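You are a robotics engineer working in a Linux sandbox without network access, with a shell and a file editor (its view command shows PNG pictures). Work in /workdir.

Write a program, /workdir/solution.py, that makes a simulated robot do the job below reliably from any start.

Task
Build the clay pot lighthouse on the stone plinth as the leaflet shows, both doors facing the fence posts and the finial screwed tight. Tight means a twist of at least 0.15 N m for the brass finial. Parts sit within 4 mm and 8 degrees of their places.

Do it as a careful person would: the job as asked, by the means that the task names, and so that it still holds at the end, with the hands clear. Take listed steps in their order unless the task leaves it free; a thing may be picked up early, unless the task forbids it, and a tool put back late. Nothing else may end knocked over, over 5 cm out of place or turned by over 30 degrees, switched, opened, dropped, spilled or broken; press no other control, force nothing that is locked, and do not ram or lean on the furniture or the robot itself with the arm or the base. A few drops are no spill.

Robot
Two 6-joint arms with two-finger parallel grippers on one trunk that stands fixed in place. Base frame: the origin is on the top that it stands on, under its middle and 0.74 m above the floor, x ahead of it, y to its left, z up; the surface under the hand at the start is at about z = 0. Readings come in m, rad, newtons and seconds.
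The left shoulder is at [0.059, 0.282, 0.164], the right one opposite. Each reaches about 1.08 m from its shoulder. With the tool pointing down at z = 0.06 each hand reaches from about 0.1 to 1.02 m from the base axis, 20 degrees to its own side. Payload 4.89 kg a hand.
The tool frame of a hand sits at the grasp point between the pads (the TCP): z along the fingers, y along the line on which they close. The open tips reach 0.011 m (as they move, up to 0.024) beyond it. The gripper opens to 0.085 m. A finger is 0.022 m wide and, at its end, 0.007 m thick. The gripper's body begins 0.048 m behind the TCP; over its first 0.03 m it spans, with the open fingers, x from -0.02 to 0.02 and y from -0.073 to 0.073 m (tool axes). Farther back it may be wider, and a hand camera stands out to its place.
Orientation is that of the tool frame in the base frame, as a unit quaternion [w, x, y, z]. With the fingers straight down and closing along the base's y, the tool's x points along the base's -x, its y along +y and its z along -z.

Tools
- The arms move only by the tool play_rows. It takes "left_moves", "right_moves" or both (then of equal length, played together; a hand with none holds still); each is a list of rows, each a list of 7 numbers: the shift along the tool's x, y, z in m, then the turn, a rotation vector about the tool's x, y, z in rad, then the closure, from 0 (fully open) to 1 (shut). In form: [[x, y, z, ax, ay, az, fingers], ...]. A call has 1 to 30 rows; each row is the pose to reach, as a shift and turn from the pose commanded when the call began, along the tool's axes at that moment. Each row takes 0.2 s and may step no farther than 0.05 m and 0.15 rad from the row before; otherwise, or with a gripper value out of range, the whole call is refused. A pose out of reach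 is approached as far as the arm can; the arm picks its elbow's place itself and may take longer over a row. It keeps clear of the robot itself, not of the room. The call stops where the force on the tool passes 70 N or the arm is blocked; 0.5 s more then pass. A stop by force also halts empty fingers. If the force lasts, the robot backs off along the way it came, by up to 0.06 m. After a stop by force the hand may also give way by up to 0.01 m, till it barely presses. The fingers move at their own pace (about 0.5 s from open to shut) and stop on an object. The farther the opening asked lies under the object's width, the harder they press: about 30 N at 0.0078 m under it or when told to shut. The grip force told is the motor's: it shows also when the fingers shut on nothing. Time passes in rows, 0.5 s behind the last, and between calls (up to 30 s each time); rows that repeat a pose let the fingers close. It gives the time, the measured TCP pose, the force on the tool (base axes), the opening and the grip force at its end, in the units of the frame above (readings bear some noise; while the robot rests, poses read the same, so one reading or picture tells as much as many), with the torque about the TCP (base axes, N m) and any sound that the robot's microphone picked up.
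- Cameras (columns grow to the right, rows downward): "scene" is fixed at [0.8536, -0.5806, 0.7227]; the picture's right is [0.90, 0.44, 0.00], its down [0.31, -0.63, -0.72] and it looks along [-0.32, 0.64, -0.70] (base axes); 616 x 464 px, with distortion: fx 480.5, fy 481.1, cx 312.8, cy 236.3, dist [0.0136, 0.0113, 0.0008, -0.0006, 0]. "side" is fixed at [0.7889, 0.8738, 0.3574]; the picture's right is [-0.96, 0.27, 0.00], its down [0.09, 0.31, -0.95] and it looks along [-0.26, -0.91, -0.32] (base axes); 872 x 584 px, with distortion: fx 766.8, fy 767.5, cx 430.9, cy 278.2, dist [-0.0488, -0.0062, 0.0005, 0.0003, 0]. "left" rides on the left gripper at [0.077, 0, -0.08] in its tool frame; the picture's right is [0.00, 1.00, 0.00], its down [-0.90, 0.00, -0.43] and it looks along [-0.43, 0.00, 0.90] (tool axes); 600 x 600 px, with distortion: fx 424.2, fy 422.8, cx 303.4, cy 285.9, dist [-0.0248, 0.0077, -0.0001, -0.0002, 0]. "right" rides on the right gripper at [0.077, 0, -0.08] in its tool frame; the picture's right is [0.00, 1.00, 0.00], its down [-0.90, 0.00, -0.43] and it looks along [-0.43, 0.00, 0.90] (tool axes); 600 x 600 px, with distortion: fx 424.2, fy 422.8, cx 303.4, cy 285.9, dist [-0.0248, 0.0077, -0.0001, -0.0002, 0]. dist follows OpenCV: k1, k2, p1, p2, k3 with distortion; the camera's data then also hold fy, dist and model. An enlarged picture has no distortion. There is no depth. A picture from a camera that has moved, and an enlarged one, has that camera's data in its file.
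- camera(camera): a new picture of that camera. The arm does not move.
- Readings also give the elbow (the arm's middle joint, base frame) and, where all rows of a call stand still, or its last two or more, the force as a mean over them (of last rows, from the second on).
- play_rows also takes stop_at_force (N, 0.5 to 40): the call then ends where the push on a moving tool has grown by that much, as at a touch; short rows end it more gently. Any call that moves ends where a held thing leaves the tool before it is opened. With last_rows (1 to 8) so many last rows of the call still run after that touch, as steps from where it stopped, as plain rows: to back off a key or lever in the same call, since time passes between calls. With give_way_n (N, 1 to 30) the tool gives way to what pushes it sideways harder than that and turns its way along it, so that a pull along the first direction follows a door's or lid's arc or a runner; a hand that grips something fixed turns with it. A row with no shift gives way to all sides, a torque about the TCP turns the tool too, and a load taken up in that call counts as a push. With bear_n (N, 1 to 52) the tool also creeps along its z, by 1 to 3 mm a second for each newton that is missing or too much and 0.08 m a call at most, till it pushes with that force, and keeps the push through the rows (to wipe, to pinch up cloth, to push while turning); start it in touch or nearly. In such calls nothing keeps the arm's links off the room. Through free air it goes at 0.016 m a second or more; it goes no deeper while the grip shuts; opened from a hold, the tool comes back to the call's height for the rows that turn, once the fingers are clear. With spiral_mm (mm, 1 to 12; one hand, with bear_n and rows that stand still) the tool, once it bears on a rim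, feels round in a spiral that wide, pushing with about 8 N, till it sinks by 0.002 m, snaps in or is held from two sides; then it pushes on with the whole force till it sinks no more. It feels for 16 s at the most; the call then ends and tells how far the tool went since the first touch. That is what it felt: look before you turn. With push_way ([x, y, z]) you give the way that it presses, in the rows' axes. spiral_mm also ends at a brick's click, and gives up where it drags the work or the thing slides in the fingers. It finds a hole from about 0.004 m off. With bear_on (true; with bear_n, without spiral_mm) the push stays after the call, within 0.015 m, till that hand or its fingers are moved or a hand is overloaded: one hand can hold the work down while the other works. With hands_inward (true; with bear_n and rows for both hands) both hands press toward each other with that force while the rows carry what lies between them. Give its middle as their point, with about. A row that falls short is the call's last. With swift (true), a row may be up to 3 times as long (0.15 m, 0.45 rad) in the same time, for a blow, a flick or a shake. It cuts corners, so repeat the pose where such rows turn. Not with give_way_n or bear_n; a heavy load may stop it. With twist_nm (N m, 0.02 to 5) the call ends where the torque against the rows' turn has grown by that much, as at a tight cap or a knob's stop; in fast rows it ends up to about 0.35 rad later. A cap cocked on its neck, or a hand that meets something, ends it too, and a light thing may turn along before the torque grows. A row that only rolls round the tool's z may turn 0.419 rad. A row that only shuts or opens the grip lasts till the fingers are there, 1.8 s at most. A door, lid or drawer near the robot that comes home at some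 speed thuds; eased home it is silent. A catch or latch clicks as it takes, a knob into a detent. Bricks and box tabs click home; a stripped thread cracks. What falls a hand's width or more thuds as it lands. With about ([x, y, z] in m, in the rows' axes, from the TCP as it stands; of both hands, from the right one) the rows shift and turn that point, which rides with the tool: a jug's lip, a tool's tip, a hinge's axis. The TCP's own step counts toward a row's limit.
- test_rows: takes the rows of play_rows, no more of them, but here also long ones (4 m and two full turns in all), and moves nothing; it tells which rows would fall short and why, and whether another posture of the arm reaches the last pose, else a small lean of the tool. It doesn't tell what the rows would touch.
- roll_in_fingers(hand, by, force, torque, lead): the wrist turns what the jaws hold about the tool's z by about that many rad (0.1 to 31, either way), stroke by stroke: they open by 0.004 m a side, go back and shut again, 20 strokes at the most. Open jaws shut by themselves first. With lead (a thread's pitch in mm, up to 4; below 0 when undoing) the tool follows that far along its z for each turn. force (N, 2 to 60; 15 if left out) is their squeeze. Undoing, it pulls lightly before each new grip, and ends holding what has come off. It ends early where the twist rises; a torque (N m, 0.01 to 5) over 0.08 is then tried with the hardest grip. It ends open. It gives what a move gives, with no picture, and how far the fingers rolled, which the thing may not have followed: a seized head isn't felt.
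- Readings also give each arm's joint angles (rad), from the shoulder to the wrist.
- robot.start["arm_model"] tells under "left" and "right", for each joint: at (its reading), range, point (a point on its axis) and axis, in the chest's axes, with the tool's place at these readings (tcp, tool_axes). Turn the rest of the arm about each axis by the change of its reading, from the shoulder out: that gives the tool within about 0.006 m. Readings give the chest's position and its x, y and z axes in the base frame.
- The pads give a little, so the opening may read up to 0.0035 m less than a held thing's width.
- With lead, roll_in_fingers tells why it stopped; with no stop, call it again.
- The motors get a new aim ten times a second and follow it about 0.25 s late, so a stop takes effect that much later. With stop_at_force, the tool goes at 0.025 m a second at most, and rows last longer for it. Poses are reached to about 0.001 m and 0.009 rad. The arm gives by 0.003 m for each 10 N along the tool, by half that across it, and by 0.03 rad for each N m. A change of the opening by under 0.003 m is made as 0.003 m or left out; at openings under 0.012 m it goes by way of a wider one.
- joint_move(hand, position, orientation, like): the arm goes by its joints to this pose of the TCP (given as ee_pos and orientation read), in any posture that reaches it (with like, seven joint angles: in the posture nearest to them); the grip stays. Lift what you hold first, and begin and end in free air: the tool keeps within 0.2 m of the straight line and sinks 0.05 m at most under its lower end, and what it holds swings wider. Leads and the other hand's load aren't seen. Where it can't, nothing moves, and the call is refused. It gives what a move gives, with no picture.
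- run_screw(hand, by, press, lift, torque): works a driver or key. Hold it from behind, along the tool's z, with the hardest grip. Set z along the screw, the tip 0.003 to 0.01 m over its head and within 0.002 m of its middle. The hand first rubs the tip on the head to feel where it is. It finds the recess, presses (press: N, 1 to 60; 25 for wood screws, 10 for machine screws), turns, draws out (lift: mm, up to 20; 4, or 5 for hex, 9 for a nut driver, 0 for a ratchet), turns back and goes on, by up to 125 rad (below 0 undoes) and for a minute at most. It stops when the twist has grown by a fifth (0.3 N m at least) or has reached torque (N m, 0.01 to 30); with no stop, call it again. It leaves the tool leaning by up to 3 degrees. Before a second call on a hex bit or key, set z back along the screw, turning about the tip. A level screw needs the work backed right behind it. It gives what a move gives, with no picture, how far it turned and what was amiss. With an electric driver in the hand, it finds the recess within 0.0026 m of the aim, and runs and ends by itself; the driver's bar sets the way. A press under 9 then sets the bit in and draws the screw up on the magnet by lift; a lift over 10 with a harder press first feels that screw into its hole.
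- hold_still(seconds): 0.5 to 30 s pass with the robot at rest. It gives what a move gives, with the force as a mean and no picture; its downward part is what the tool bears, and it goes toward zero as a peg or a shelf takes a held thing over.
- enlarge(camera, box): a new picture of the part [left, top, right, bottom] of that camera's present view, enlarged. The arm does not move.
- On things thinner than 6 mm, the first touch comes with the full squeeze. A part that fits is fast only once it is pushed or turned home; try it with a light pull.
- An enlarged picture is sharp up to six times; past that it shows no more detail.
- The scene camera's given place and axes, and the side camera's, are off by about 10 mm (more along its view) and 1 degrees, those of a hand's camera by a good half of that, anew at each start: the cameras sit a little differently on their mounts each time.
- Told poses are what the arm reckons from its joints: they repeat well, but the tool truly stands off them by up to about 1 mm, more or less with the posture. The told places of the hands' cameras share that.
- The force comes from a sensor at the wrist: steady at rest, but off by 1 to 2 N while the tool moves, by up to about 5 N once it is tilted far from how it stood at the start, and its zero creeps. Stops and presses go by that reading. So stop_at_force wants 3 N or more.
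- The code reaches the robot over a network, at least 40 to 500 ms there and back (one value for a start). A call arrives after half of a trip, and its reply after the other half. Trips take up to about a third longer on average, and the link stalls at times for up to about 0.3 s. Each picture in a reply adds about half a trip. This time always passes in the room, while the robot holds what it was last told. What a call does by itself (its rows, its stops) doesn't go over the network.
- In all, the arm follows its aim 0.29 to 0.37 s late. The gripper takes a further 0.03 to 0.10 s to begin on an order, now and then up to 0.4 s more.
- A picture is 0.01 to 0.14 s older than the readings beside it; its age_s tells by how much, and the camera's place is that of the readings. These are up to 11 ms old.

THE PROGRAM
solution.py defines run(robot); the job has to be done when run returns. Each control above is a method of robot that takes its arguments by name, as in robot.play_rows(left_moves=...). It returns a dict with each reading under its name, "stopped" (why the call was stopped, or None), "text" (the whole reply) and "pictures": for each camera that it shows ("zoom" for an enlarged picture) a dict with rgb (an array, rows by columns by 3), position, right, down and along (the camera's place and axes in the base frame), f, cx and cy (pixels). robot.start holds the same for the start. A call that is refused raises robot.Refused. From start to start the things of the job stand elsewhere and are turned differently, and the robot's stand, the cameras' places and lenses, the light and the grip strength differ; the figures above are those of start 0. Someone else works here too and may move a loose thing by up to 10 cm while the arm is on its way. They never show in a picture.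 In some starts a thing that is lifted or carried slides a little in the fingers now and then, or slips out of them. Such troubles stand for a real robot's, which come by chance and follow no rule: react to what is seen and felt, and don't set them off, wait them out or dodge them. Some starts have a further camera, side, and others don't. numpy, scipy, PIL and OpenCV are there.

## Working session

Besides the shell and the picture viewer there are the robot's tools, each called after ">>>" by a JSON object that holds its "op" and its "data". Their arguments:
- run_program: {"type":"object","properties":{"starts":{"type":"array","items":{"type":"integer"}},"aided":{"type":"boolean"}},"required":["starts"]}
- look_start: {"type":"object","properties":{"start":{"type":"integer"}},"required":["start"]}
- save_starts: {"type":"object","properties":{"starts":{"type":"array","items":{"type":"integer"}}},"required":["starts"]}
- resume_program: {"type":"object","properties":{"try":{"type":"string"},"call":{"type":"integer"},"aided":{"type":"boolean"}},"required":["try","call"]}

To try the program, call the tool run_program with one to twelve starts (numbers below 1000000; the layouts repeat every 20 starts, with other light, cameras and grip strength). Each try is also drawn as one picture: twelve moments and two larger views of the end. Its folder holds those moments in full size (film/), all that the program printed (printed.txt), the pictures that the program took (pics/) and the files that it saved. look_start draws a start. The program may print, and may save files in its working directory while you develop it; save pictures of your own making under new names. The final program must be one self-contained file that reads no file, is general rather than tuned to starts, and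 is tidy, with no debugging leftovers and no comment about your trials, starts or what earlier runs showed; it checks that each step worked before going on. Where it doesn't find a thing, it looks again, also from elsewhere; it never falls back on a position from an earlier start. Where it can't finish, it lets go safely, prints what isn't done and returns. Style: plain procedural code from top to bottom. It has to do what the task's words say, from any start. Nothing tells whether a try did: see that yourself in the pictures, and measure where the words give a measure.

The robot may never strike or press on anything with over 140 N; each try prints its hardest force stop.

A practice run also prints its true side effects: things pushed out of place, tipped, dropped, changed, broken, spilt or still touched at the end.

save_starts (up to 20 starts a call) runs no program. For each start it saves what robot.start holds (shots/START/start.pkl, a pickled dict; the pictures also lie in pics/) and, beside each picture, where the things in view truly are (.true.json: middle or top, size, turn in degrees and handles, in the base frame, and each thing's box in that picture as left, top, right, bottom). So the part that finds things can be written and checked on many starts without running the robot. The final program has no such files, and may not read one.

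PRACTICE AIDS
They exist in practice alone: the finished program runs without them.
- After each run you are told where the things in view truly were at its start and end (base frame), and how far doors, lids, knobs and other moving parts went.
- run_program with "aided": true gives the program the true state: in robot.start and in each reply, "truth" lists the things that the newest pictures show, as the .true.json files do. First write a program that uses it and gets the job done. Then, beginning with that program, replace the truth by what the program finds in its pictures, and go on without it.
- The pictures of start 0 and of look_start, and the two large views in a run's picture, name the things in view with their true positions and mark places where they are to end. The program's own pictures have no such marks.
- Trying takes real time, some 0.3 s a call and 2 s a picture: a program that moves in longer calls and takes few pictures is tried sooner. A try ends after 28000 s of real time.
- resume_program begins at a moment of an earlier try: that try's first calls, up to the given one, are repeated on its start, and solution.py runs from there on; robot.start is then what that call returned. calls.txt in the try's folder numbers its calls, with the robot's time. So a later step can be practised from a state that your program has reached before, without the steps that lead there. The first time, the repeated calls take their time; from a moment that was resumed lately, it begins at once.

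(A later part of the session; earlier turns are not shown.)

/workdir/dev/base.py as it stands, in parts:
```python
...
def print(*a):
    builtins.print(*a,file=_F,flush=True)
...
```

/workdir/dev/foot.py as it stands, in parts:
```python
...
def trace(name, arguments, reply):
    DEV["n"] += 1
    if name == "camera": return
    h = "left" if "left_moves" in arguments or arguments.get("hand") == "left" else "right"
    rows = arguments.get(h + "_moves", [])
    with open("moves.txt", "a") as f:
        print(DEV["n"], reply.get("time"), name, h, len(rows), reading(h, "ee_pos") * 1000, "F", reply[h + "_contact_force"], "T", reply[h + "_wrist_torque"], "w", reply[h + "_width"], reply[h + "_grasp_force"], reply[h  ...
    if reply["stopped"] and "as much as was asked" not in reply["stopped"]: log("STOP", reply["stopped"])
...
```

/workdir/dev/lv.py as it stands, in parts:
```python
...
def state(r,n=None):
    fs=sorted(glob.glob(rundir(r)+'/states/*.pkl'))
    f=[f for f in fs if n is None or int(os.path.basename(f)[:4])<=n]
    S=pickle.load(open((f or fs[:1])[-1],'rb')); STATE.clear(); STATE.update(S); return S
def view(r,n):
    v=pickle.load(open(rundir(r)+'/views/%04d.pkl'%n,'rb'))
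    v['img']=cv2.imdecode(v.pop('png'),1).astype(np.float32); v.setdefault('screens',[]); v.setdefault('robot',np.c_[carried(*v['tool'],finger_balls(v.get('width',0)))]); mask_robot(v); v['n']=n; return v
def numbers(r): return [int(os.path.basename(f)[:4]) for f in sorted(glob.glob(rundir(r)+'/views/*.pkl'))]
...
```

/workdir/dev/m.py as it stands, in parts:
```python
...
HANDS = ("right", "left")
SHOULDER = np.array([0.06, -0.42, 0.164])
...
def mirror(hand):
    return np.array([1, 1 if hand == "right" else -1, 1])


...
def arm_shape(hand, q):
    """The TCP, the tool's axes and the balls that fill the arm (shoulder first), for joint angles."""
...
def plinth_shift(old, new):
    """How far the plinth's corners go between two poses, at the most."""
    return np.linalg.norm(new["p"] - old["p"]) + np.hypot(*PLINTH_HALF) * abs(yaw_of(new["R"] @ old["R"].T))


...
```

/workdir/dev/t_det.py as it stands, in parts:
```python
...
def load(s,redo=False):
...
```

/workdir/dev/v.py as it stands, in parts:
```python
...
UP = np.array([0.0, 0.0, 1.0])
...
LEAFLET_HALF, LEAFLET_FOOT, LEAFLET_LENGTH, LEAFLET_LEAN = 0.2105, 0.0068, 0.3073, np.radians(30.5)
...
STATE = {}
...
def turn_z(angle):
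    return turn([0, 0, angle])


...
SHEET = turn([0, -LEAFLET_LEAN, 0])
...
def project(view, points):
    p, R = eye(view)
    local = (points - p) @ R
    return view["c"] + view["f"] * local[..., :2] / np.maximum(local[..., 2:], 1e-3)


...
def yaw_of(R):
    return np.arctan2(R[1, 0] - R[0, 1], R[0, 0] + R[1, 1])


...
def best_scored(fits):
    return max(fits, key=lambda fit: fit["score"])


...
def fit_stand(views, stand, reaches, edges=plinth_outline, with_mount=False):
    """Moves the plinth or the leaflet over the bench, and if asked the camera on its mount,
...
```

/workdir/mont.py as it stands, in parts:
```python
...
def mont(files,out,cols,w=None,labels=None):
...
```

```bash
cd /workdir; awk '$1>485 && $1<516' runs/018_start28/moves.txt | cut -c1-170; awk '$1>485 && $1<516' runs/018_start28/trace.txt | grep -E "plan|watch"; awk '$1>465 && $1<492' runs/019_start48/moves.txt | cut -c1-170;
```

```text
486 1069.0 play_rows left 2 [391.1 409.1 105.8] F [0.0, -0.1, -0.2] T [0.02, 0.0, 0.0] w 0.0853 0.1 [-0.382, -0.281, 0.0, 2.463, 2.18, 1.573, 1.71] None
488 1074.7 play_rows left 20 [386.7 413.9 130.6] F [0.1, 0.0, -0.3] T [0.01, 0.03, 0.0] w 0.0853 0.0 [-0.4, -0.346, 0.0, 2.426, 2.082, 1.574, -0.469] None
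489 1077.5 play_rows left 9 [384.6 415.9 105.3] F [-0.1, 0.0, -0.2] T [0.02, -0.01, 0.0] w 0.0853 0.0 [-0.412, -0.304, 0.0, 2.478, 2.175, 1.573, -1.194] None
492 1081.4 play_rows left 9 [389.8 401.1 257. ] F [-0.8, 0.0, -1.5] T [0.09, -0.08, -0.03] w 0.0853 0.1 [-0.099, -0.407, 0.0, 2.168, 1.803, 1.918, -1.681] None
494 1086.4 play_rows left 17 [320.3 413.1 247.3] F [0.0, 0.1, -0.2] T [0.0, 0.02, 0.02] w 0.0853 0.0 [-0.511, -0.682, 0.0, 2.265, 1.581, 1.574, -0.51] None
496 1091.9 play_rows left 19 [423.6 353.2 247. ] F [-0.4, 0.3, -0.1] T [-0.04, -0.05, -0.02] w 0.0853 0.0 [-0.19, -0.333, 0.0, 2.1, 1.763, 1.569, 1.906] None
499 1101.6 play_rows left 19 [386.  424.7  99.9] F [-0.3, 0.3, 0.0] T [-0.01, -0.04, 0.0] w 0.0853 0.0 [-0.438, -0.29, 0.0, 2.487, 2.201, 1.571, -0.44] None
501 1107.1 play_rows left 20 [392.1 424.5 129.7] F [-0.1, -0.2, -0.3] T [0.04, -0.01, 0.0] w 0.0853 0.0 [-0.428, -0.326, 0.0, 2.419, 2.094, 1.573, 1.646] None
502 1110.1 play_rows left 10 [394.2 423.4  99. ] F [0.2, 0.1, 0.0] T [-0.01, 0.03, 0.0] w 0.0853 0.1 [-0.426, -0.258, 0.0, 2.466, 2.206, 1.567, 2.454] None
504 1116.7 play_rows left 20 [394.  443.6 113.7] F [0.3, -0.3, -0.6] T [0.07, 0.05, -0.03] w 0.0853 0.0 [-0.576, -0.248, 0.0, 2.386, 2.004, 1.454, -0.044] None
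505 1121.7 play_rows left 20 [394.  463.5 135.2] F [0.6, -0.2, 0.3] T [0.06, 0.09, -0.03] w 0.0853 0.2 [-0.726, -0.241, 0.0, 2.313, 1.815, 1.34, -2.436] None
507 1123.9 play_rows left 4 [393.6 457.1  64.5] F [0.9, 0.0, 0.1] T [0.02, 0.13, -0.05] w 0.0283 0.0 [-0.712, -0.105, 0.0, 2.433, 2.066, 1.339, -2.426] None
509 1127.0 play_rows left 8 [392.1 443.6  27.9] F [0.3, -0.1, 0.3] T [0.04, 0.05, -0.02] w 0.0283 0.0 [-0.686, -0.016, 0.0, 2.492, 2.215, 1.326, -2.391] None
511 1128.8 play_rows left 1 [392.  443.5  27. ] F [0.4, -0.2, 0.2] T [0.07, 0.07, -0.03] w 0.0283 0.0 [-0.691, -0.014, 0.0, 2.494, 2.22, 1.323, -2.405] None
512 1130.2 play_rows left 1 [392.  443.5  27. ] F [0.3, 0.2, 0.6] T [0.04, 0.05, -0.02] w 0.0137 38.0 [-0.691, -0.014, 0.0, 2.494, 2.22, 1.323, -2.403] None
513 1131.9 play_rows left 4 [391.5 443.1  76.8] F [0.9, -0.2, 0.2] T [0.06, 0.12, -0.06] w 0.0137 37.8 [-0.689, -0.15, 0.0, 2.429, 2.018, 1.323, -2.403] None
515 1137.6 play_rows left 20 [490.3 287.7 257.5] F [1.3, 0.8, 0.8] T [0.06, 0.08, -0.12] w 0.0137 37.2 [-0.391, -0.024, 0.0, 1.904, 1.318, 0.89, -0.73] None
 491 1077.5 watch [ 0.5 -0.2  0. ] 0.07 0.83
 498 1091.9 watch [ 0.5 -0.1  0. ] 0.11 0.82
 503 1110.1 plan post cost 6.3 left tilt 70 roll 0 yaw 90 [387.6 403.    6.7] [543.2 120.6  10. ]
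 514 1131.9 watch [ 0.6 -0.1  0. ] 0.08 0.83
466 896.2 play_rows left 1 [534.9  75.5  67.8] F [-2.1, -1.0, 1.3] T [0.14, -0.31, 0.06] w 0.0137 38.5 [0.291, 0.469, 0.0, 1.709, 1.932, 1.323, -2.354] None
467 899.4 play_rows left 14 [534.9  75.7  61.1] F [-2.0, -1.4, 2.1] T [0.18, -0.31, 0.04] w 0.0137 38.8 [0.291, 0.476, 0.0, 1.716, 1.948, 1.323, -2.354] stopped in row 12
468 900.6 play_rows left 1 [534.9  75.7  61.1] F [-2.2, -1.1, 1.3] T [0.17, -0.32, 0.05] w 0.0277 0.1 [0.291, 0.476, 0.0, 1.716, 1.948, 1.323, -2.354] None
469 902.2 play_rows left 4 [546.5  82.9  98.9] F [-1.6, -0.7, 1.2] T [0.07, -0.26, 0.05] w 0.0277 0.1 [0.274, 0.442, 0.0, 1.655, 1.848, 1.328, -2.372] None
470 903.8 play_rows left 4 [552.6  86.  167.5] F [-1.6, -1.2, 0.1] T [0.14, -0.2, 0.0] w 0.0853 0.0 [0.269, 0.38, 0.0, 1.55, 1.681, 1.33, -2.377] None
474 909.9 play_rows left 20 [527.8 237.2 274.4] F [-1.1, -0.6, 1.0] T [0.07, -0.18, 0.04] w 0.0853 0.0 [0.021, 0.058, 0.0, 1.672, 1.567, 1.41, -0.693] None
475 914.7 play_rows left 20 [444.7 376.5 268.4] F [-0.6, -0.8, 0.5] T [0.13, -0.1, 0.01] w 0.0853 0.0 [-0.278, -0.278, 0.0, 1.995, 1.663, 1.517, 1.407] None
476 918.7 play_rows left 16 [393.  423.1 100.3] F [-0.7, -0.8, 0.3] T [0.1, -0.14, 0.0] w 0.0853 0.0 [-0.422, -0.264, 0.0, 2.468, 2.203, 1.573, 2.457] None
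478 923.9 play_rows left 20 [386.1 424.2 129.7] F [-1.0, -0.4, 0.1] T [0.03, -0.16, 0.02] w 0.0853 0.1 [-0.438, -0.346, 0.0, 2.428, 2.079, 1.567, 0.368] None
479 926.7 play_rows left 10 [384.3 424.3 100.8] F [-1.3, -0.8, 1.0] T [0.12, -0.19, 0.01] w 0.0853 0.1 [-0.44, -0.297, 0.0, 2.487, 2.192, 1.569, -0.44] None
481 932.0 play_rows left 16 [394.3 464.7 134.2] F [-1.4, -0.3, 0.9] T [0.04, -0.2, 0.09] w 0.0853 0.0 [-0.731, -0.234, 0.0, 2.311, 1.808, 1.337, -2.443] None
483 933.9 play_rows left 4 [392.7 457.4  64.7] F [-0.7, -0.1, 2.0] T [0.09, -0.09, 0.07] w 0.0281 0.1 [-0.719, -0.106, 0.0, 2.431, 2.058, 1.333, -2.431] None
485 936.7 play_rows left 9 [391.2 443.1  27. ] F [-0.1, 0.2, 1.7] T [0.02, -0.01, 0.05] w 0.0281 0.1 [-0.691, -0.012, 0.0, 2.492, 2.211, 1.323, -2.403] None
487 938.1 play_rows left 1 [391.5 444.   27.9] F [-0.3, 0.0, 1.4] T [0.02, -0.04, 0.06] w 0.0281 0.0 [-0.689, -0.017, 0.0, 2.494, 2.217, 1.326, -2.402] None
488 939.3 play_rows left 1 [391.4 443.8  27.6] F [-0.5, 0.0, 1.4] T [0.02, -0.06, 0.07] w 0.0137 38.7 [-0.689, -0.017, 0.0, 2.494, 2.218, 1.326, -2.402] None
489 940.9 play_rows left 4 [390.9 443.3  78. ] F [-1.0, -0.5, 1.3] T [0.08, -0.12, 0.06] w 0.0137 39.1 [-0.689, -0.154, 0.0, 2.428, 2.012, 1.326, -2.4] None
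491 946.3 play_rows left 20 [489.5 287.2 256.3] F [-1.9, 0.2, 3.3] T [0.23, -0.22, 0.32] w 0.0137 38.9 [-0.391, -0.028, 0.0, 1.909, 1.325, 0.892, -0.717] None
```

```bash
cd /workdir; cat > /tmp/ov.py <<'E'
from dev.lv import *
from PIL import ImageDraw
import re,json
def overlay(v,hand,q,d,s=1):
    swing,lift=q[:2]; out=np.array([np.cos(swing),np.sin(swing),0]); side=np.cross(UP,out); upper=np.sin(lift)*out+np.cos(lift)*UP; fw=np.cross(side,upper)
    a=np.linspace(0,2*np.pi,60)[:,None]
    for off,rad,col in ((0.138,0.06,(255,0,0)),(0.19,0.06,(0,255,0)),(0.21,0.05,(255,255,0))):
        pts=(SHOULDER+off*side+rad*(np.cos(a)*out+np.sin(a)*UP))*mirror(hand)
        for u in project(v,pts)*s: d.ellipse([u[0]-1,u[1]-1,u[0]+1,u[1]+1],fill=col)
    for up in (0.06,0.1,0.14,0.18,0.22,0.3):
        pts=(SHOULDER+0.138*side+up*upper+0.05*(np.cos(a)*fw+np.sin(a)*side))*mirror(hand)
        for u in project(v,pts)*s: d.ellipse([u[0]-1,u[1]-1,u[0]+1,u[1]+1],fill=(255,0,255))
r='019_start48'; S=state(r,0); ims=[]
mv={int(l.split()[0]):l for l in open('runs/%s/moves.txt'%r)}
for n in (22,43):
    v=view(r,n); im=img(v).resize((1200,1200)); d=ImageDraw.Draw(im)
    l=mv[n-1]; q=np.delete(np.array(eval(re.findall(r'\[[^\]]*\]',l)[3])),2)
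    overlay(v,v['hand'],q,d,2); ims.append(im.crop((500,0,1200,700)) if n==22 else im.crop((0,0,700,700)))
for st in (3,12):
  s=pickle.load(open('shots/%d/start.pkl'%st,'rb'))
  for cam in ('scene','side'):
    if cam not in s['pictures']: continue
    pic=s['pictures'][cam]; f=pic['f']
    rgb=cv2.undistort(pic['rgb'],np.array([[f,0,pic['cx']],[0,pic['fy'],pic['cy']],[0,0,1]]),np.array(pic['dist'],float))
    STATE['mount']['x']=np.zeros(6)
    v=dict(hand='x',p=np.array(pic['position']),R=np.c_[pic['right'],pic['down'],pic['along']],f=f,c=np.array([pic['cx'],pic['cy']]))
    im=Image.fromarray(rgb).resize((rgb.shape[1]*2,rgb.shape[0]*2)); d=ImageDraw.Draw(im)
    for h in HANDS: overlay(v,h,np.delete(s[h+'_joint angles'],2),d,2)
    u=project(v,np.array([0.1,0.0,0.25]))*2
    ims.append(im.crop((u[0]-450,u[1]-350,u[0]+450,u[1]+550)))
mont(ims,'/tmp/a.png',3,640)
E
python3 /tmp/ov.py
```

```text
(no output)
```

View /tmp/a.png

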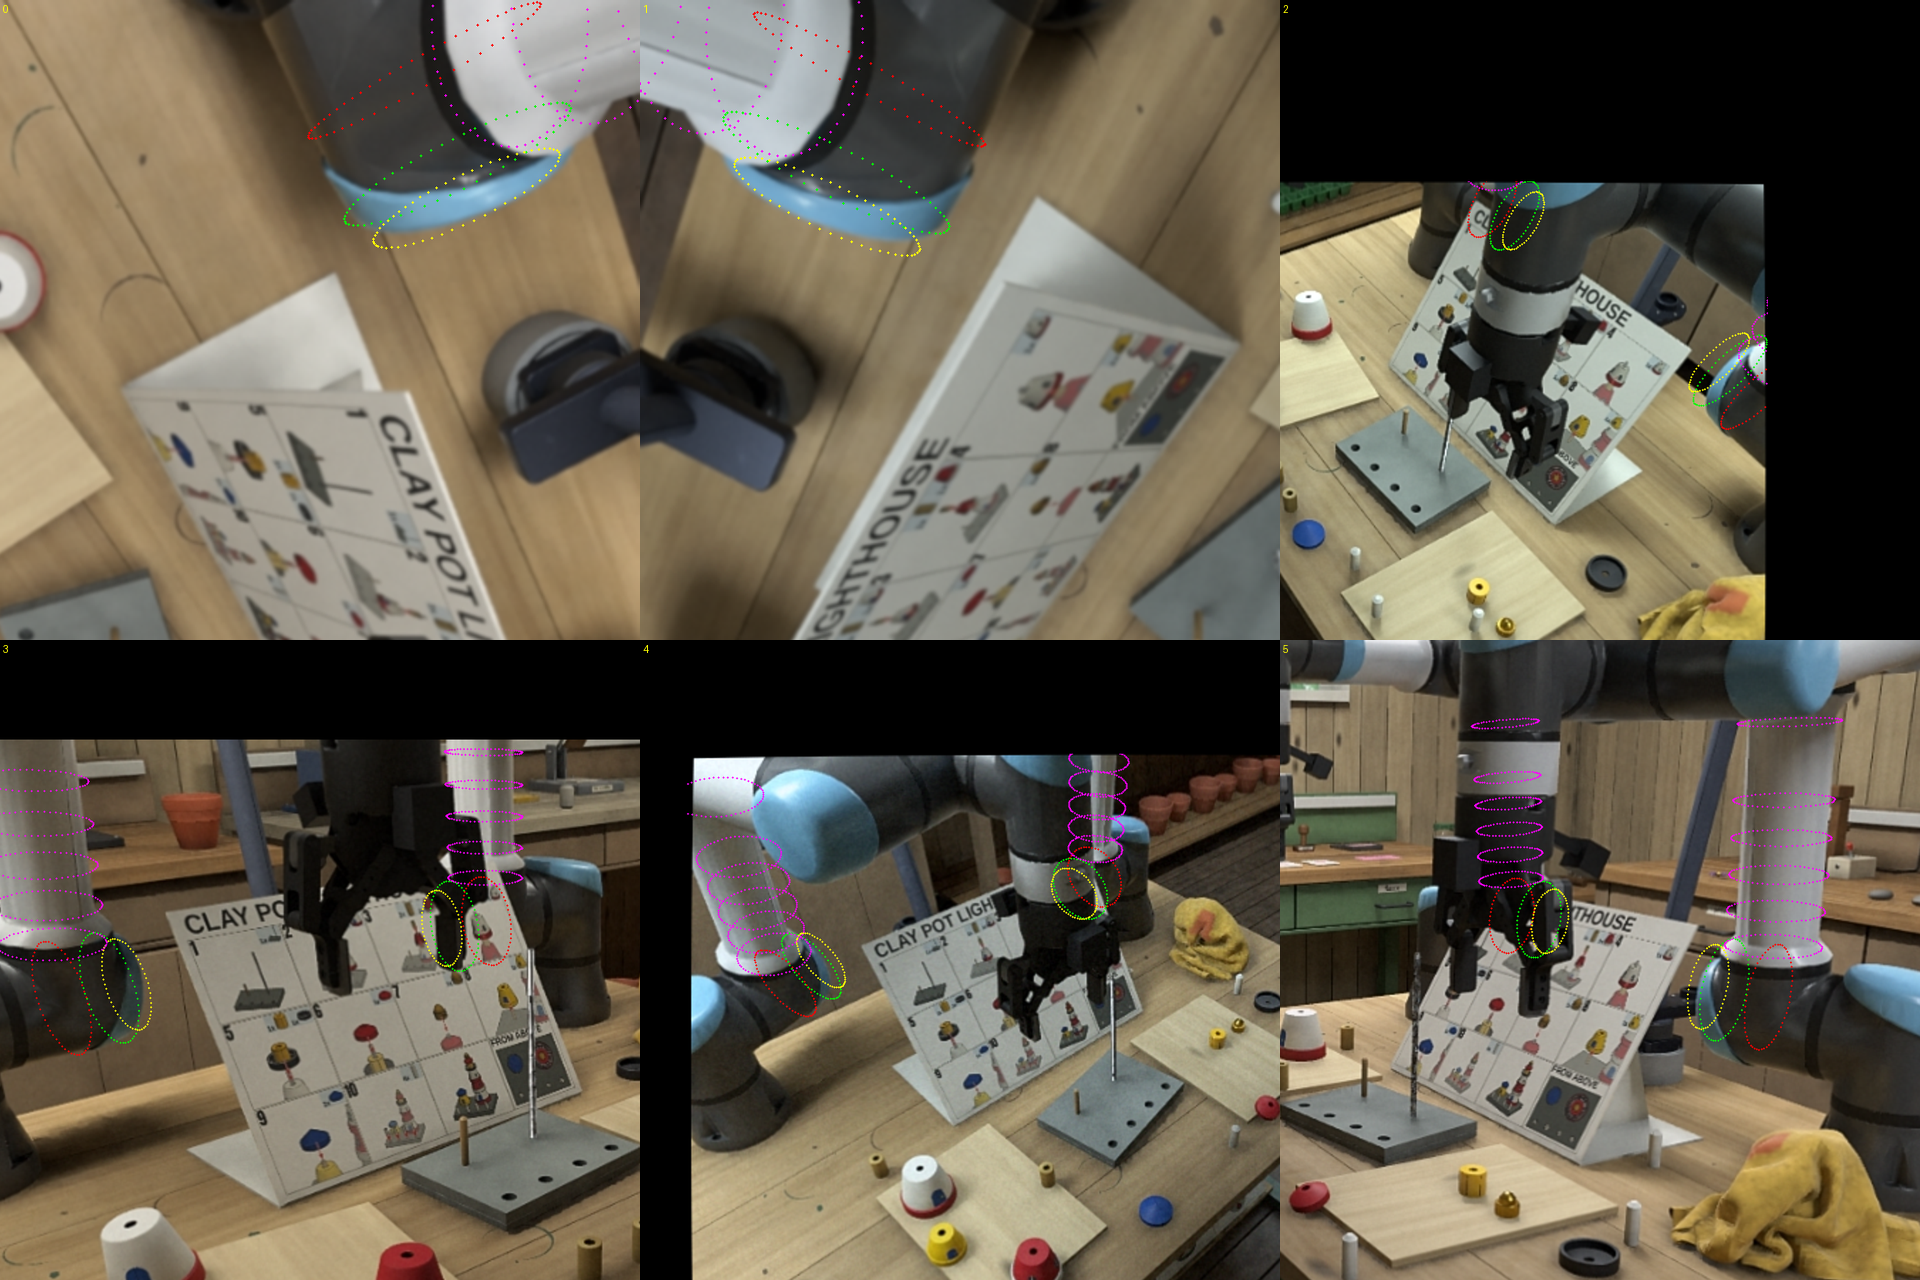

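```bash
cd /workdir; cat > /tmp/ov2.py <<'E'
from dev.lv import *
from PIL import ImageDraw
def seg(d,v,a,b,col,s):
    for u in project(v,np.linspace(a,b,25))*s: d.ellipse([u[0]-1,u[1]-1,u[0]+1,u[1]+1],fill=col)
def draw(d,v,L,s):
    W=lambda *p: L['p']+L['R']@np.array(p)
    for sg in (-1,1):
        seg(d,v,W(0,sg*.2105,0.003),W(-.16,sg*.2105,0.003),(255,0,0),s)
        seg(d,v,W(0,sg*.2105,0),W(*(SHEET@[0,sg*.2105,.3073])),(255,0,0),s)
        seg(d,v,W(-.13,sg*.147,0.003),W(-.13,sg*.147,.22),(0,255,0),s)
    seg(d,v,W(-.13,-.147,0.003),W(-.13,.147,0.003),(0,255,0),s)
    seg(d,v,W(-.16,-.21,0.003),W(-.16,.21,0.003),(255,0,0),s)
ims=[]
for r,st in (('018_start32',12),('018_start22',2),('018_start25',5),('019_start36',16),('019_start21',1),('018_start29',9)):
    S=state(r,0); ns=numbers(r); L=fit_stand([view(r,n) for n in ns[:6]+ns[10:16]],STATE['leaflet'],(14,10,7,5,3,2),leaflet_outline)
    s=pickle.load(open('shots/%d/start.pkl'%st,'rb'))
    if 'side' in s['pictures']:
        pic=s['pictures']['side']; f=pic['f']
        rgb=cv2.undistort(pic['rgb'],np.array([[f,0,pic['cx']],[0,pic['fy'],pic['cy']],[0,0,1]]),np.array(pic['dist'],float))
        STATE['mount']['x']=np.zeros(6)
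        v=dict(hand='x',p=np.array(pic['position']),R=np.c_[pic['right'],pic['down'],pic['along']],f=f,c=np.array([pic['cx'],pic['cy']]))
        im=Image.fromarray(rgb).resize((rgb.shape[1]*2,rgb.shape[0]*2)); d=ImageDraw.Draw(im); draw(d,v,L,2)
        u=project(v,L['p']+[-0.1,0.15*np.sign(v['p'][1]),0.13])*2
        ims.append(im.crop((u[0]-320,u[1]-320,u[0]+320,u[1]+320)))
    if len(ims)<7:
      for n in (ns[9],ns[19])[st%2:][:1]:
        v=view(r,n); im=img(v).resize((1800,1800)); d=ImageDraw.Draw(im); draw(d,v,L,3)
        u=project(v,L['p']+[-0.1,0.15*np.sign(v['p'][1]),0.05])*3
        ims.append(im.crop((u[0]-320,u[1]-320,u[0]+320,u[1]+320)))
mont(ims[:9],'/tmp/a.png',3,600)
E
python3 /tmp/ov2.py
```

```text
(no output)
```

View /tmp/a.png

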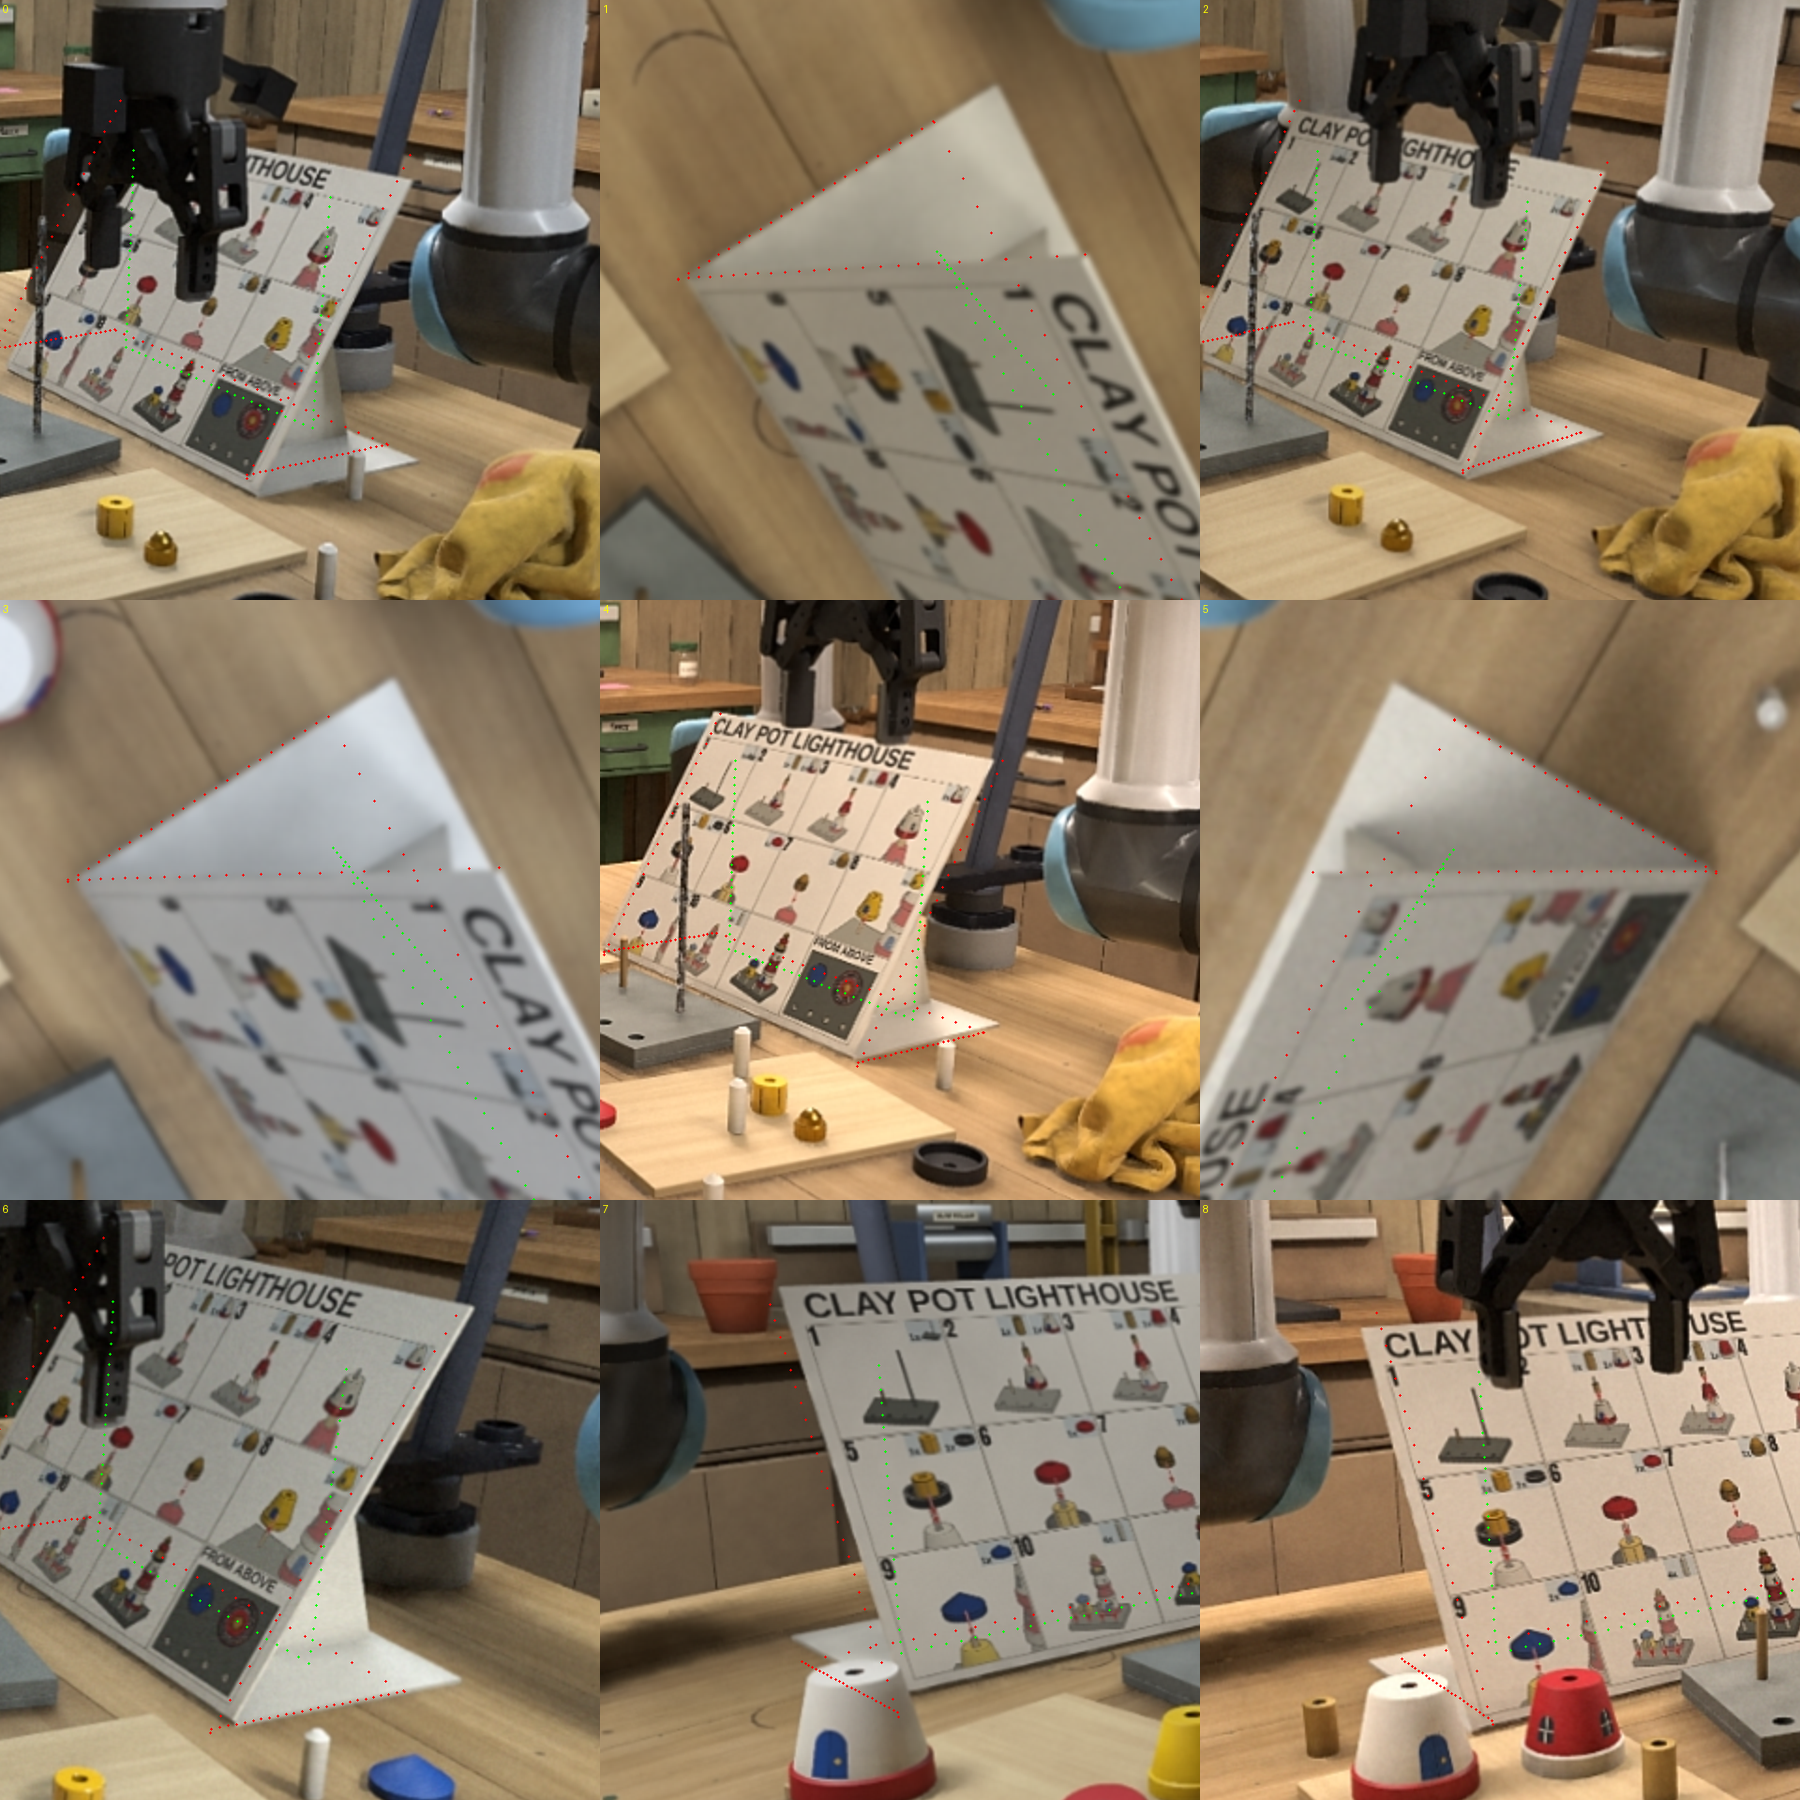

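```bash
cd /workdir; cat > /tmp/lw.py <<'E'
from dev.lv import *
import re
np.set_printoptions(precision=1,suppress=True)
for r in sorted(r for p in sys.argv[1:] for r in glob.glob('runs/'+p)):
    r=r[5:]; S=state(r); ns=numbers(r)
    watch=sorted({int(l.split()[0]) for l in open('runs/%s/trace.txt'%r) if ' watch ' in l})
    first={}; out=[]; prev={}
    for n in watch:
        if n not in ns: continue
        v=view(r,n); L=S['leaflet']
        new=fit_stand([v],L,(8,5,3,2,2),leaflet_outline)
        if new['score']<0.6: new=best_scored([new]+[fit_stand([v],dict(p=L['p']+[dx,dy,0],R=turn_z(a)@L['R']),(10,8,5,3,2,2),leaflet_outline) for dx in (0,0.012,0.024) for dy in (0,-0.012,-0.024) for a in (0,-0.05,-0.1)])
        f=first.setdefault(v['hand'],new)
        if v['hand'] in prev and plinth_shift(prev[v['hand']],new)<0.001: continue
        prev[v['hand']]=new
        out.append('%d%s:%s %.1f (%.2f)'%(n,v['hand'][0],(new['p']-f['p'])[:2]*1000,np.degrees(yaw_of(new['R']@f['R'].T)),new['score']))
    print(r,'  '.join(out))
E
python3 /tmp/lw.py 018_start28 019_start48 019_start35 019_start47 017_start7 017_start10
```

```text
017_start10 52r:[0. 0.] 0.0 (0.61)  62l:[0. 0.] 0.0 (0.73)  246r:[14.4 -1.9] -2.1 (0.66)  249r:[14.6 -3.7] -2.1 (0.66)  297l:[15.3 -5. ] -2.1 (0.61)  301l:[12.8 -3. ] -1.1 (0.59)  310l:[15.1 -5.3] -2.1 (0.61)
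017_start7 44r:[0. 0.] 0.0 (0.44)  54l:[0. 0.] 0.0 (0.71)  81l:[-0.2  1.1] -0.0 (0.71)  251r:[ 0.2 -1.1] 0.0 (0.48)  254r:[  0.9 -12.2] -0.3 (0.50)  263r:[ 0.9 -9.4] -0.2 (0.49)  265r:[ 0.2 -1.2] 0.0 (0.48)  301r:[ 2.  -0.8] -0.4 (0.45)  326r:[ 2.2 -2.8] -0.4 (0.48)  340r:[ 2.1 -0.9] -0.4 (0.46)  351r:[ 2.2 -3.2] -0.5 (0.46)  355r:[ 2.1 -0.9] -0.4 (0.47)  365r:[ 2.5 -9.5] -0.6 (0.48)  376r:[ 2.1 -0.9] -0.4 (0.46)  380r:[ 2.2 -2.8] -0.4 (0.46)  388r:[ 2.  -1.3] -0.3 (0.47)  390r:[ 2.2 -2.4] -0.5 (0.47)  417r:[ 2.2 -3.4] -0.5 (0.45)  430r:[ 23.6 -18.4] -7.1 (0.41)  442r:[ 23.2 -15. ] -6.8 (0.44)  444r:[ 23.6 -18.3] -7.0 (0.47)  460r:[ 23.6 -24.8] -6.9 (0.40)  478r:[ 26. -12.] -5.7 (0.43)
018_start28 44r:[0. 0.] 0.0 (0.63)  68l:[0. 0.] 0.0 (0.54)  265r:[ 0.2 -1.1] 0.0 (0.61)  275r:[0.2 2.4] 0.0 (0.62)  278r:[ 0.2 -1. ] 0.0 (0.61)  335r:[0.1 1.1] -0.0 (0.62)  421r:[ 0.1 -0.9] -0.0 (0.61)  448r:[0.1 0.3] -0.0 (0.63)  514r:[ 2.8 -0.7] -0.8 (0.63)
019_start35 44r:[0. 0.] 0.0 (0.63)  54l:[0. 0.] 0.0 (0.62)  319r:[-0.4  0.8] 0.1 (0.61)  351l:[0.2 1. ] 0.1 (0.57)  355l:[0.2 0.1] 0.0 (0.58)  363l:[0.2 1. ] 0.1 (0.56)  375r:[-0.3 -0.7] 0.1 (0.62)  379r:[-0.2  0.8] 0.1 (0.66)  388r:[-0.3 -0.2] 0.1 (0.63)  390r:[-0.2  1.1] 0.1 (0.65)  401r:[-0.3 -0.4] 0.0 (0.63)
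019_start47 44r:[0. 0.] 0.0 (0.40)  54l:[0. 0.] 0.0 (0.72)  259r:[-0.2  1.9] -0.4 (0.40)  262r:[ 0.  -3.9] 0.3 (0.39)  266r:[-0.2  2.3] -0.3 (0.43)  272r:[-0.  -1.1] 0.3 (0.42)  274r:[-0.1  1.5] -0.2 (0.39)  282r:[-1.4 16.4] 0.5 (0.40)  290r:[-0.3  1.6] 0.1 (0.38)  300r:[ 0.1 -4. ] 0.2 (0.39)  303r:[-0.6  9.1] -0.3 (0.42)  307r:[ 0.1 -2.1] -0.1 (0.41)  313r:[-1.1 16.2] 0.4 (0.39)  315r:[-0.2  4.8] -0.2 (0.40)  325r:[ 1.7 -4.8] -0.3 (0.39)  328r:[ 0.7 15.6] -0.2 (0.40)  334r:[ 1.6 -2.2] -0.1 (0.40)  340r:[1.3 7.1] -0.5 (0.41)  342r:[1.4 1. ] -0.4 (0.39)  355r:[ 0.7 15.8] -0.7 (0.41)  359r:[1.2 3.4] -0.4 (0.40)  367r:[ 1.6 -0.5] -0.7 (0.43)  369r:[1.5 1.4] -0.5 (0.43)  380r:[1.2 3.7] -0.2 (0.41)  384r:[ 1.8 -8.7] -0.3 (0.39)  388r:[ 0.5 16.5] -0.3 (0.41)  396r:[ 0.4 19. ] 0.3 (0.40)  407r:[ 0.6 16.6] -0.3 (0.40)  411r:[ 2.  -8.3] -0.4 (0.40)  415r:[ 1.7 -1.6] -0.7 (0.41)  420r:[ 1.8 -2.7] -0.6 (0.43)  422r:[  2.  -11.8] -0.7 (0.40)  437r:[1.1 6. ] -0.4 (0.40)  441r:[1.1 4.7] -0.3 (0.41)  450r:[1.4 0.8] -0.4 (0.41)  452r:[ 1.8 -3.7] -0.5 (0.38)  463r:[21.5  8.4] -7.8 (0.35)  467r:[23.6 18.7] -6.5 (0.44)  471r:[22.8  7.8] -6.7 (0.39)  476r:[21.5  1.1] -7.7 (0.37)  478r:[23.4 19.5] -6.3 (0.39)  489r:[24.  23.3] -6.3 (0.33)  494r:[22.6 15.8] -7.4 (0.34)  500r:[23.   6.6] -6.6 (0.44)  505r:[21.3  0.1] -7.7 (0.36)
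019_start48 44r:[0. 0.] 0.0 (0.61)  50l:[0. 0.] 0.0 (0.56)  219r:[ 0.  -1.6] -0.0 (0.65)  358r:[-0.2 -0.3] 0.0 (0.63)  406r:[-0.2 -1.3] 0.0 (0.63)  430r:[-0.2  0.4] 0.0 (0.63)  436r:[-0.1 -1. ] 0.0 (0.63)  445r:[-0.1  0. ] 0.0 (0.63)  490r:[ 2.7 -0.8] -0.7 (0.62)  499r:[ 2.7 -1.9] -0.7 (0.63)
```

```bash
cd /workdir; cat > /tmp/g2.py <<'E'
from dev.lv import *
import re
np.set_printoptions(precision=1,suppress=True,linewidth=200)
for r,a,b in (('019_start47',452,464),('019_start47',313,326),('017_start7',417,430),('017_start7',285,301),('017_start10',232,246),('019_start48',478,490),('019_start35',285,294)):
    S=state(r); ns=numbers(r); print(r)
    STATE['leaflet']=fit_stand([view(r,n) for n in ns[:6]+ns[10:16]],STATE['leaflet'],(14,10,7,5,3,2),leaflet_outline)
    for l in open('runs/%s/moves.txt'%r):
        w=l.split(); 
        if w[2]!='play_rows' or not a<=int(w[0])<=b: continue
        q=np.delete(np.array(eval(re.findall(r'\[[^\]]*\]',l)[3])),2); hand=w[3]
        p,R,arm=arm_shape(hand,q)
        local = (arm[0] - STATE["leaflet"]["p"]) @ STATE["leaflet"]["R"] @ SHEET
        beyond = local - np.clip(local, [0, -LEAFLET_HALF, 0], [0, LEAFLET_HALF, LEAFLET_LENGTH])
        g=np.linalg.norm(beyond,axis=-1)-arm[1]; k=g.argmin()
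        swing,lift=q[:2]; out=np.array([np.cos(swing),np.sin(swing),0]); side=np.cross(UP,out); upper=np.sin(lift)*out+np.cos(lift)*UP; fw=np.cross(side,upper)
        c=(STATE['leaflet']['p']+STATE['leaflet']['R']@SHEET@[0,LEAFLET_HALF,LEAFLET_LENGTH])*mirror(hand)-SHOULDER
        print('  ',w[0],hand,w[4],p*1000,q[:2].round(2).tolist(),'gap %.0f'%(g.min()*1000),k,beyond[k]*1000,'corner in arm frame (fw,side,up)',np.array([c@fw,c@side,c@upper])*1000)
E
python3 /tmp/g2.py
```

```text
019_start47
   453 left 20 [590.8 599.2 307.8] [-0.61, 0.55] gap -8 7 [-4.1 42.9  0. ] corner in arm frame (fw,side,up) [-42.8 168.1  92. ]
   454 left 7 [583.9 609.5 145.7] [-0.63, 0.6] gap -5 6 [-24.5  38.4   0. ] corner in arm frame (fw,side,up) [-50.1 168.3  87.8]
   456 left 4 [574.  599.1  81.2] [-0.63, 0.63] gap -5 6 [-24.4  38.7   0. ] corner in arm frame (fw,side,up) [-52.  168.3  86.8]
   458 left 9 [555.2 582.   50.2] [-0.62, 0.61] gap -6 6 [-25.1  37.7   0. ] corner in arm frame (fw,side,up) [-49.6 168.2  88.2]
   460 left 1 [555.9 581.3  50.9] [-0.62, 0.61] gap -6 6 [-25.3  37.5   0. ] corner in arm frame (fw,side,up) [-49.4 168.2  88.4]
   461 left 1 [555.3 580.8  50.1] [-0.62, 0.61] gap -6 6 [-25.3  37.5   0. ] corner in arm frame (fw,side,up) [-49.5 168.2  88.3]
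   462 left 4 [556.1 581.4 100.7] [-0.62, 0.55] gap -7 7 [-3.3 44.   0. ] corner in arm frame (fw,side,up) [-44.3 168.2  91.1]
   464 left 20 [522.4 136.9 309.9] [0.05, 0.19] gap 41 8 [-73.6   0.   55.5] corner in arm frame (fw,side,up) [ 91.1 125.6 120.4]
019_start47
   316 left 13 [481.5 416.4 146.8] [-0.32, -0.09] gap 22 7 [-69.4   1.1  22.1] corner in arm frame (fw,side,up) [ 69.6 157.3  94.7]
   318 left 4 [480.4 415.2  75.7] [-0.31, 0.04] gap 10 8 [-45.2   4.1  41.1] corner in arm frame (fw,side,up) [ 57.2 157.2 102.8]
   320 left 8 [481.3 415.5  36.8] [-0.31, 0.13] gap 0 8 [-36.8   6.8  35.2] corner in arm frame (fw,side,up) [ 47.3 157.2 107.8]
   322 left 1 [481.5 415.5  37.6] [-0.31, 0.13] gap 1 8 [-37.    6.7  35.3] corner in arm frame (fw,side,up) [ 47.5 157.2 107.7]
   323 left 1 [480.6 414.9  35.7] [-0.31, 0.13] gap 1 8 [-37.    6.6  35.2] corner in arm frame (fw,side,up) [ 47.6 156.9 108.1]
   324 left 4 [481.4 415.2  86.5] [-0.31, 0.02] gap 12 8 [-47.1   3.5  42.3] corner in arm frame (fw,side,up) [ 59.4 157.1 101.8]
   326 left 15 [434.3 122.8 270.6] [0.39, -0.06] gap 113 7 [-147.9   13.9   68.7] corner in arm frame (fw,side,up) [153.2  80.9  92.3]
017_start7
   420 left 20 [585.5 596.8 310.2] [-0.62, 0.53] gap -8 7 [-4.2 42.6  0. ] corner in arm frame (fw,side,up) [-41.6 168.2  92.4]
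   421 left 7 [582.3 608.4 147.9] [-0.63, 0.59] gap -6 6 [-24.4  38.3   0. ] corner in arm frame (fw,side,up) [-49.3 168.4  88.2]
   423 left 4 [574.2 599.2  81.6] [-0.63, 0.62] gap -5 6 [-24.1  38.8   0. ] corner in arm frame (fw,side,up) [-52.  168.4  86.7]
   425 left 8 [556.6 580.6  51.1] [-0.62, 0.61] gap -6 6 [-24.9  37.8   0. ] corner in arm frame (fw,side,up) [-49.8 168.3  88.1]
   427 left 1 [556.6 580.6  51.1] [-0.62, 0.61] gap -6 6 [-24.9  37.8   0. ] corner in arm frame (fw,side,up) [-49.8 168.3  88.1]
   428 left 1 [557.1 582.8  51.1] [-0.62, 0.61] gap -6 6 [-24.7  38.    0. ] corner in arm frame (fw,side,up) [-50.3 168.3  87.8]
   429 left 4 [556.3 582.2 100.9] [-0.62, 0.55] gap -6 7 [-2.8 44.5  0. ] corner in arm frame (fw,side,up) [-44.9 168.3  90.7]
017_start7
   285 left 12 [432.5 122.4 227.1] [0.56, 0.04] gap 126 8 [-144.3   22.3   99.5] corner in arm frame (fw,side,up) [155.3  54.  107.4]
   286 left 1 [431.8 122.3 227. ] [0.56, 0.04] gap 126 8 [-144.4   22.4   99.5] corner in arm frame (fw,side,up) [155.4  53.8 107.4]
   287 left 4 [425.9 108.1 265. ] [0.6, 0.03] gap 131 8 [-148.3   25.6  101.8] corner in arm frame (fw,side,up) [158.2  49.  105.6]
   288 left 4 [423.8 102.6 334.2] [0.61, 0.01] gap 131 0 [-173.    82.1    0. ] corner in arm frame (fw,side,up) [160.4  47.1 103. ]
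   292 left 14 [480.6 414.5 146.9] [-0.31, -0.09] gap 22 7 [-69.8   1.5  22.3] corner in arm frame (fw,side,up) [ 70.  157.2  94.7]
   294 left 4 [481.2 415.1  76.6] [-0.31, 0.04] gap 10 8 [-45.    4.5  41. ] corner in arm frame (fw,side,up) [ 57.  157.2 103. ]
   296 left 9 [480.4 415.7  36.1] [-0.31, 0.13] gap -0 8 [-36.4   7.3  34.9] corner in arm frame (fw,side,up) [ 46.8 157.4 107.8]
   298 left 1 [481.2 415.9  37. ] [-0.31, 0.13] gap 1 8 [-36.9   7.1  35.2] corner in arm frame (fw,side,up) [ 47.5 157.2 107.8]
   299 left 1 [480.9 415.8  36.9] [-0.31, 0.13] gap 0 8 [-36.7   7.1  35.2] corner in arm frame (fw,side,up) [ 47.2 157.4 107.6]
   300 left 4 [480.2 415.6  86.5] [-0.31, 0.01] gap 13 8 [-47.3   3.8  42.4] corner in arm frame (fw,side,up) [ 59.5 157.4 101.4]
017_start10
   232 left 4 [374.6 121.1 250.6] [0.44, -0.17] gap 98 0 [-156.9   17.3    0. ] corner in arm frame (fw,side,up) [135.6  40.4  79.2]
   233 left 4 [374.4 121.2 320.2] [0.44, -0.19] gap 98 0 [-156.9   17.3    0. ] corner in arm frame (fw,side,up) [137.4  40.4  76. ]
   237 left 15 [298.1 395.4 133.6] [-0.35, -0.38] gap 19 3 [-79.4   0.    0. ] corner in arm frame (fw,side,up) [ 89.1 114.1  73. ]
   239 left 4 [291.5 395.2  65.4] [-0.36, -0.27] gap 13 7 [-61.8   0.   14.6] corner in arm frame (fw,side,up) [ 79.2 114.8  82.7]
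   241 left 9 [277.1 394.4  26.7] [-0.38, -0.2] gap 5 7 [-54.9   0.   12. ] corner in arm frame (fw,side,up) [ 71.6 115.6  88.3]
   243 left 1 [277.5 394.9  26.6] [-0.38, -0.2] gap 5 7 [-54.5   0.   11.9] corner in arm frame (fw,side,up) [ 71.2 115.7  88.4]
   244 left 1 [277.8 395.5  26.7] [-0.38, -0.2] gap 5 7 [-54.5   0.   11.9] corner in arm frame (fw,side,up) [ 71.2 115.7  88.4]
   245 left 4 [277.  394.7  76.7] [-0.38, -0.35] gap 16 3 [-75.6   0.    0. ] corner in arm frame (fw,side,up) [ 83.6 115.7  76.8]
019_start48
   478 left 20 [386.2 423.8 129.7] [-0.44, -0.35] gap 37 3 [-94.6  21.1   0. ] corner in arm frame (fw,side,up) [ 66.6 202.5  83.1]
   479 left 10 [384.5 424.2 101.1] [-0.44, -0.3] gap 37 3 [-94.4  21.3   0. ] corner in arm frame (fw,side,up) [ 62.  202.6  86.4]
   481 left 16 [394.  464.2 133.8] [-0.73, -0.23] gap 16 8 [-35.8  45.9  32.1] corner in arm frame (fw,side,up) [ -1.5 203.8 104. ]
   483 left 4 [392.8 457.5  65. ] [-0.72, -0.11] gap 17 8 [-27.   55.   29.7] corner in arm frame (fw,side,up) [-12.3 204.1 102.7]
   485 left 9 [391.1 442.9  26.9] [-0.69, -0.01] gap 19 8 [-22.6  59.8  27.9] corner in arm frame (fw,side,up) [-16.2 204.7 101. ]
   487 left 1 [391.5 443.5  27.8] [-0.69, -0.02] gap 19 8 [-23.1  59.2  28.2] corner in arm frame (fw,side,up) [-15.2 204.7 101.1]
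   488 left 1 [391.7 443.6  27.8] [-0.69, -0.02] gap 19 8 [-23.1  59.2  28.2] corner in arm frame (fw,side,up) [-15.2 204.7 101.1]
   489 left 4 [390.6 442.7  77.8] [-0.69, -0.15] gap 17 8 [-33.6  48.7  32.8] corner in arm frame (fw,side,up) [ -1.3 204.7 102.2]
019_start35
   286 left 4 [558.5 496.5  60.3] [-0.14, 0.36] gap 9 9 [-28.    0.   53.4] corner in arm frame (fw,side,up) [ 66.2 108.2 132.6]
   288 left 9 [558.5 519.2  26.6] [-0.19, 0.44] gap -7 9 [-16.4   0.   41.3] corner in arm frame (fw,side,up) [ 50.5 113.2 135.4]
   290 left 1 [560.6 518.6  27.4] [-0.19, 0.44] gap -6 9 [-16.5   0.   41.3] corner in arm frame (fw,side,up) [ 50.5 113.  135.5]
   291 left 1 [559.9 518.2  26.6] [-0.19, 0.44] gap -7 9 [-16.6   0.   41.2] corner in arm frame (fw,side,up) [ 50.5 112.8 135.7]
   292 left 4 [558.9 519.1  76.8] [-0.19, 0.33] gap 8 8 [-47.2   0.   35.4] corner in arm frame (fw,side,up) [ 65.7 113.  128.8]
   294 left 20 [436.2 136.7 307.8] [0.61, 0.16] gap 134 8 [-153.6    0.   103.5] corner in arm frame (fw,side,up) [135.9   4.9 123.2]
```

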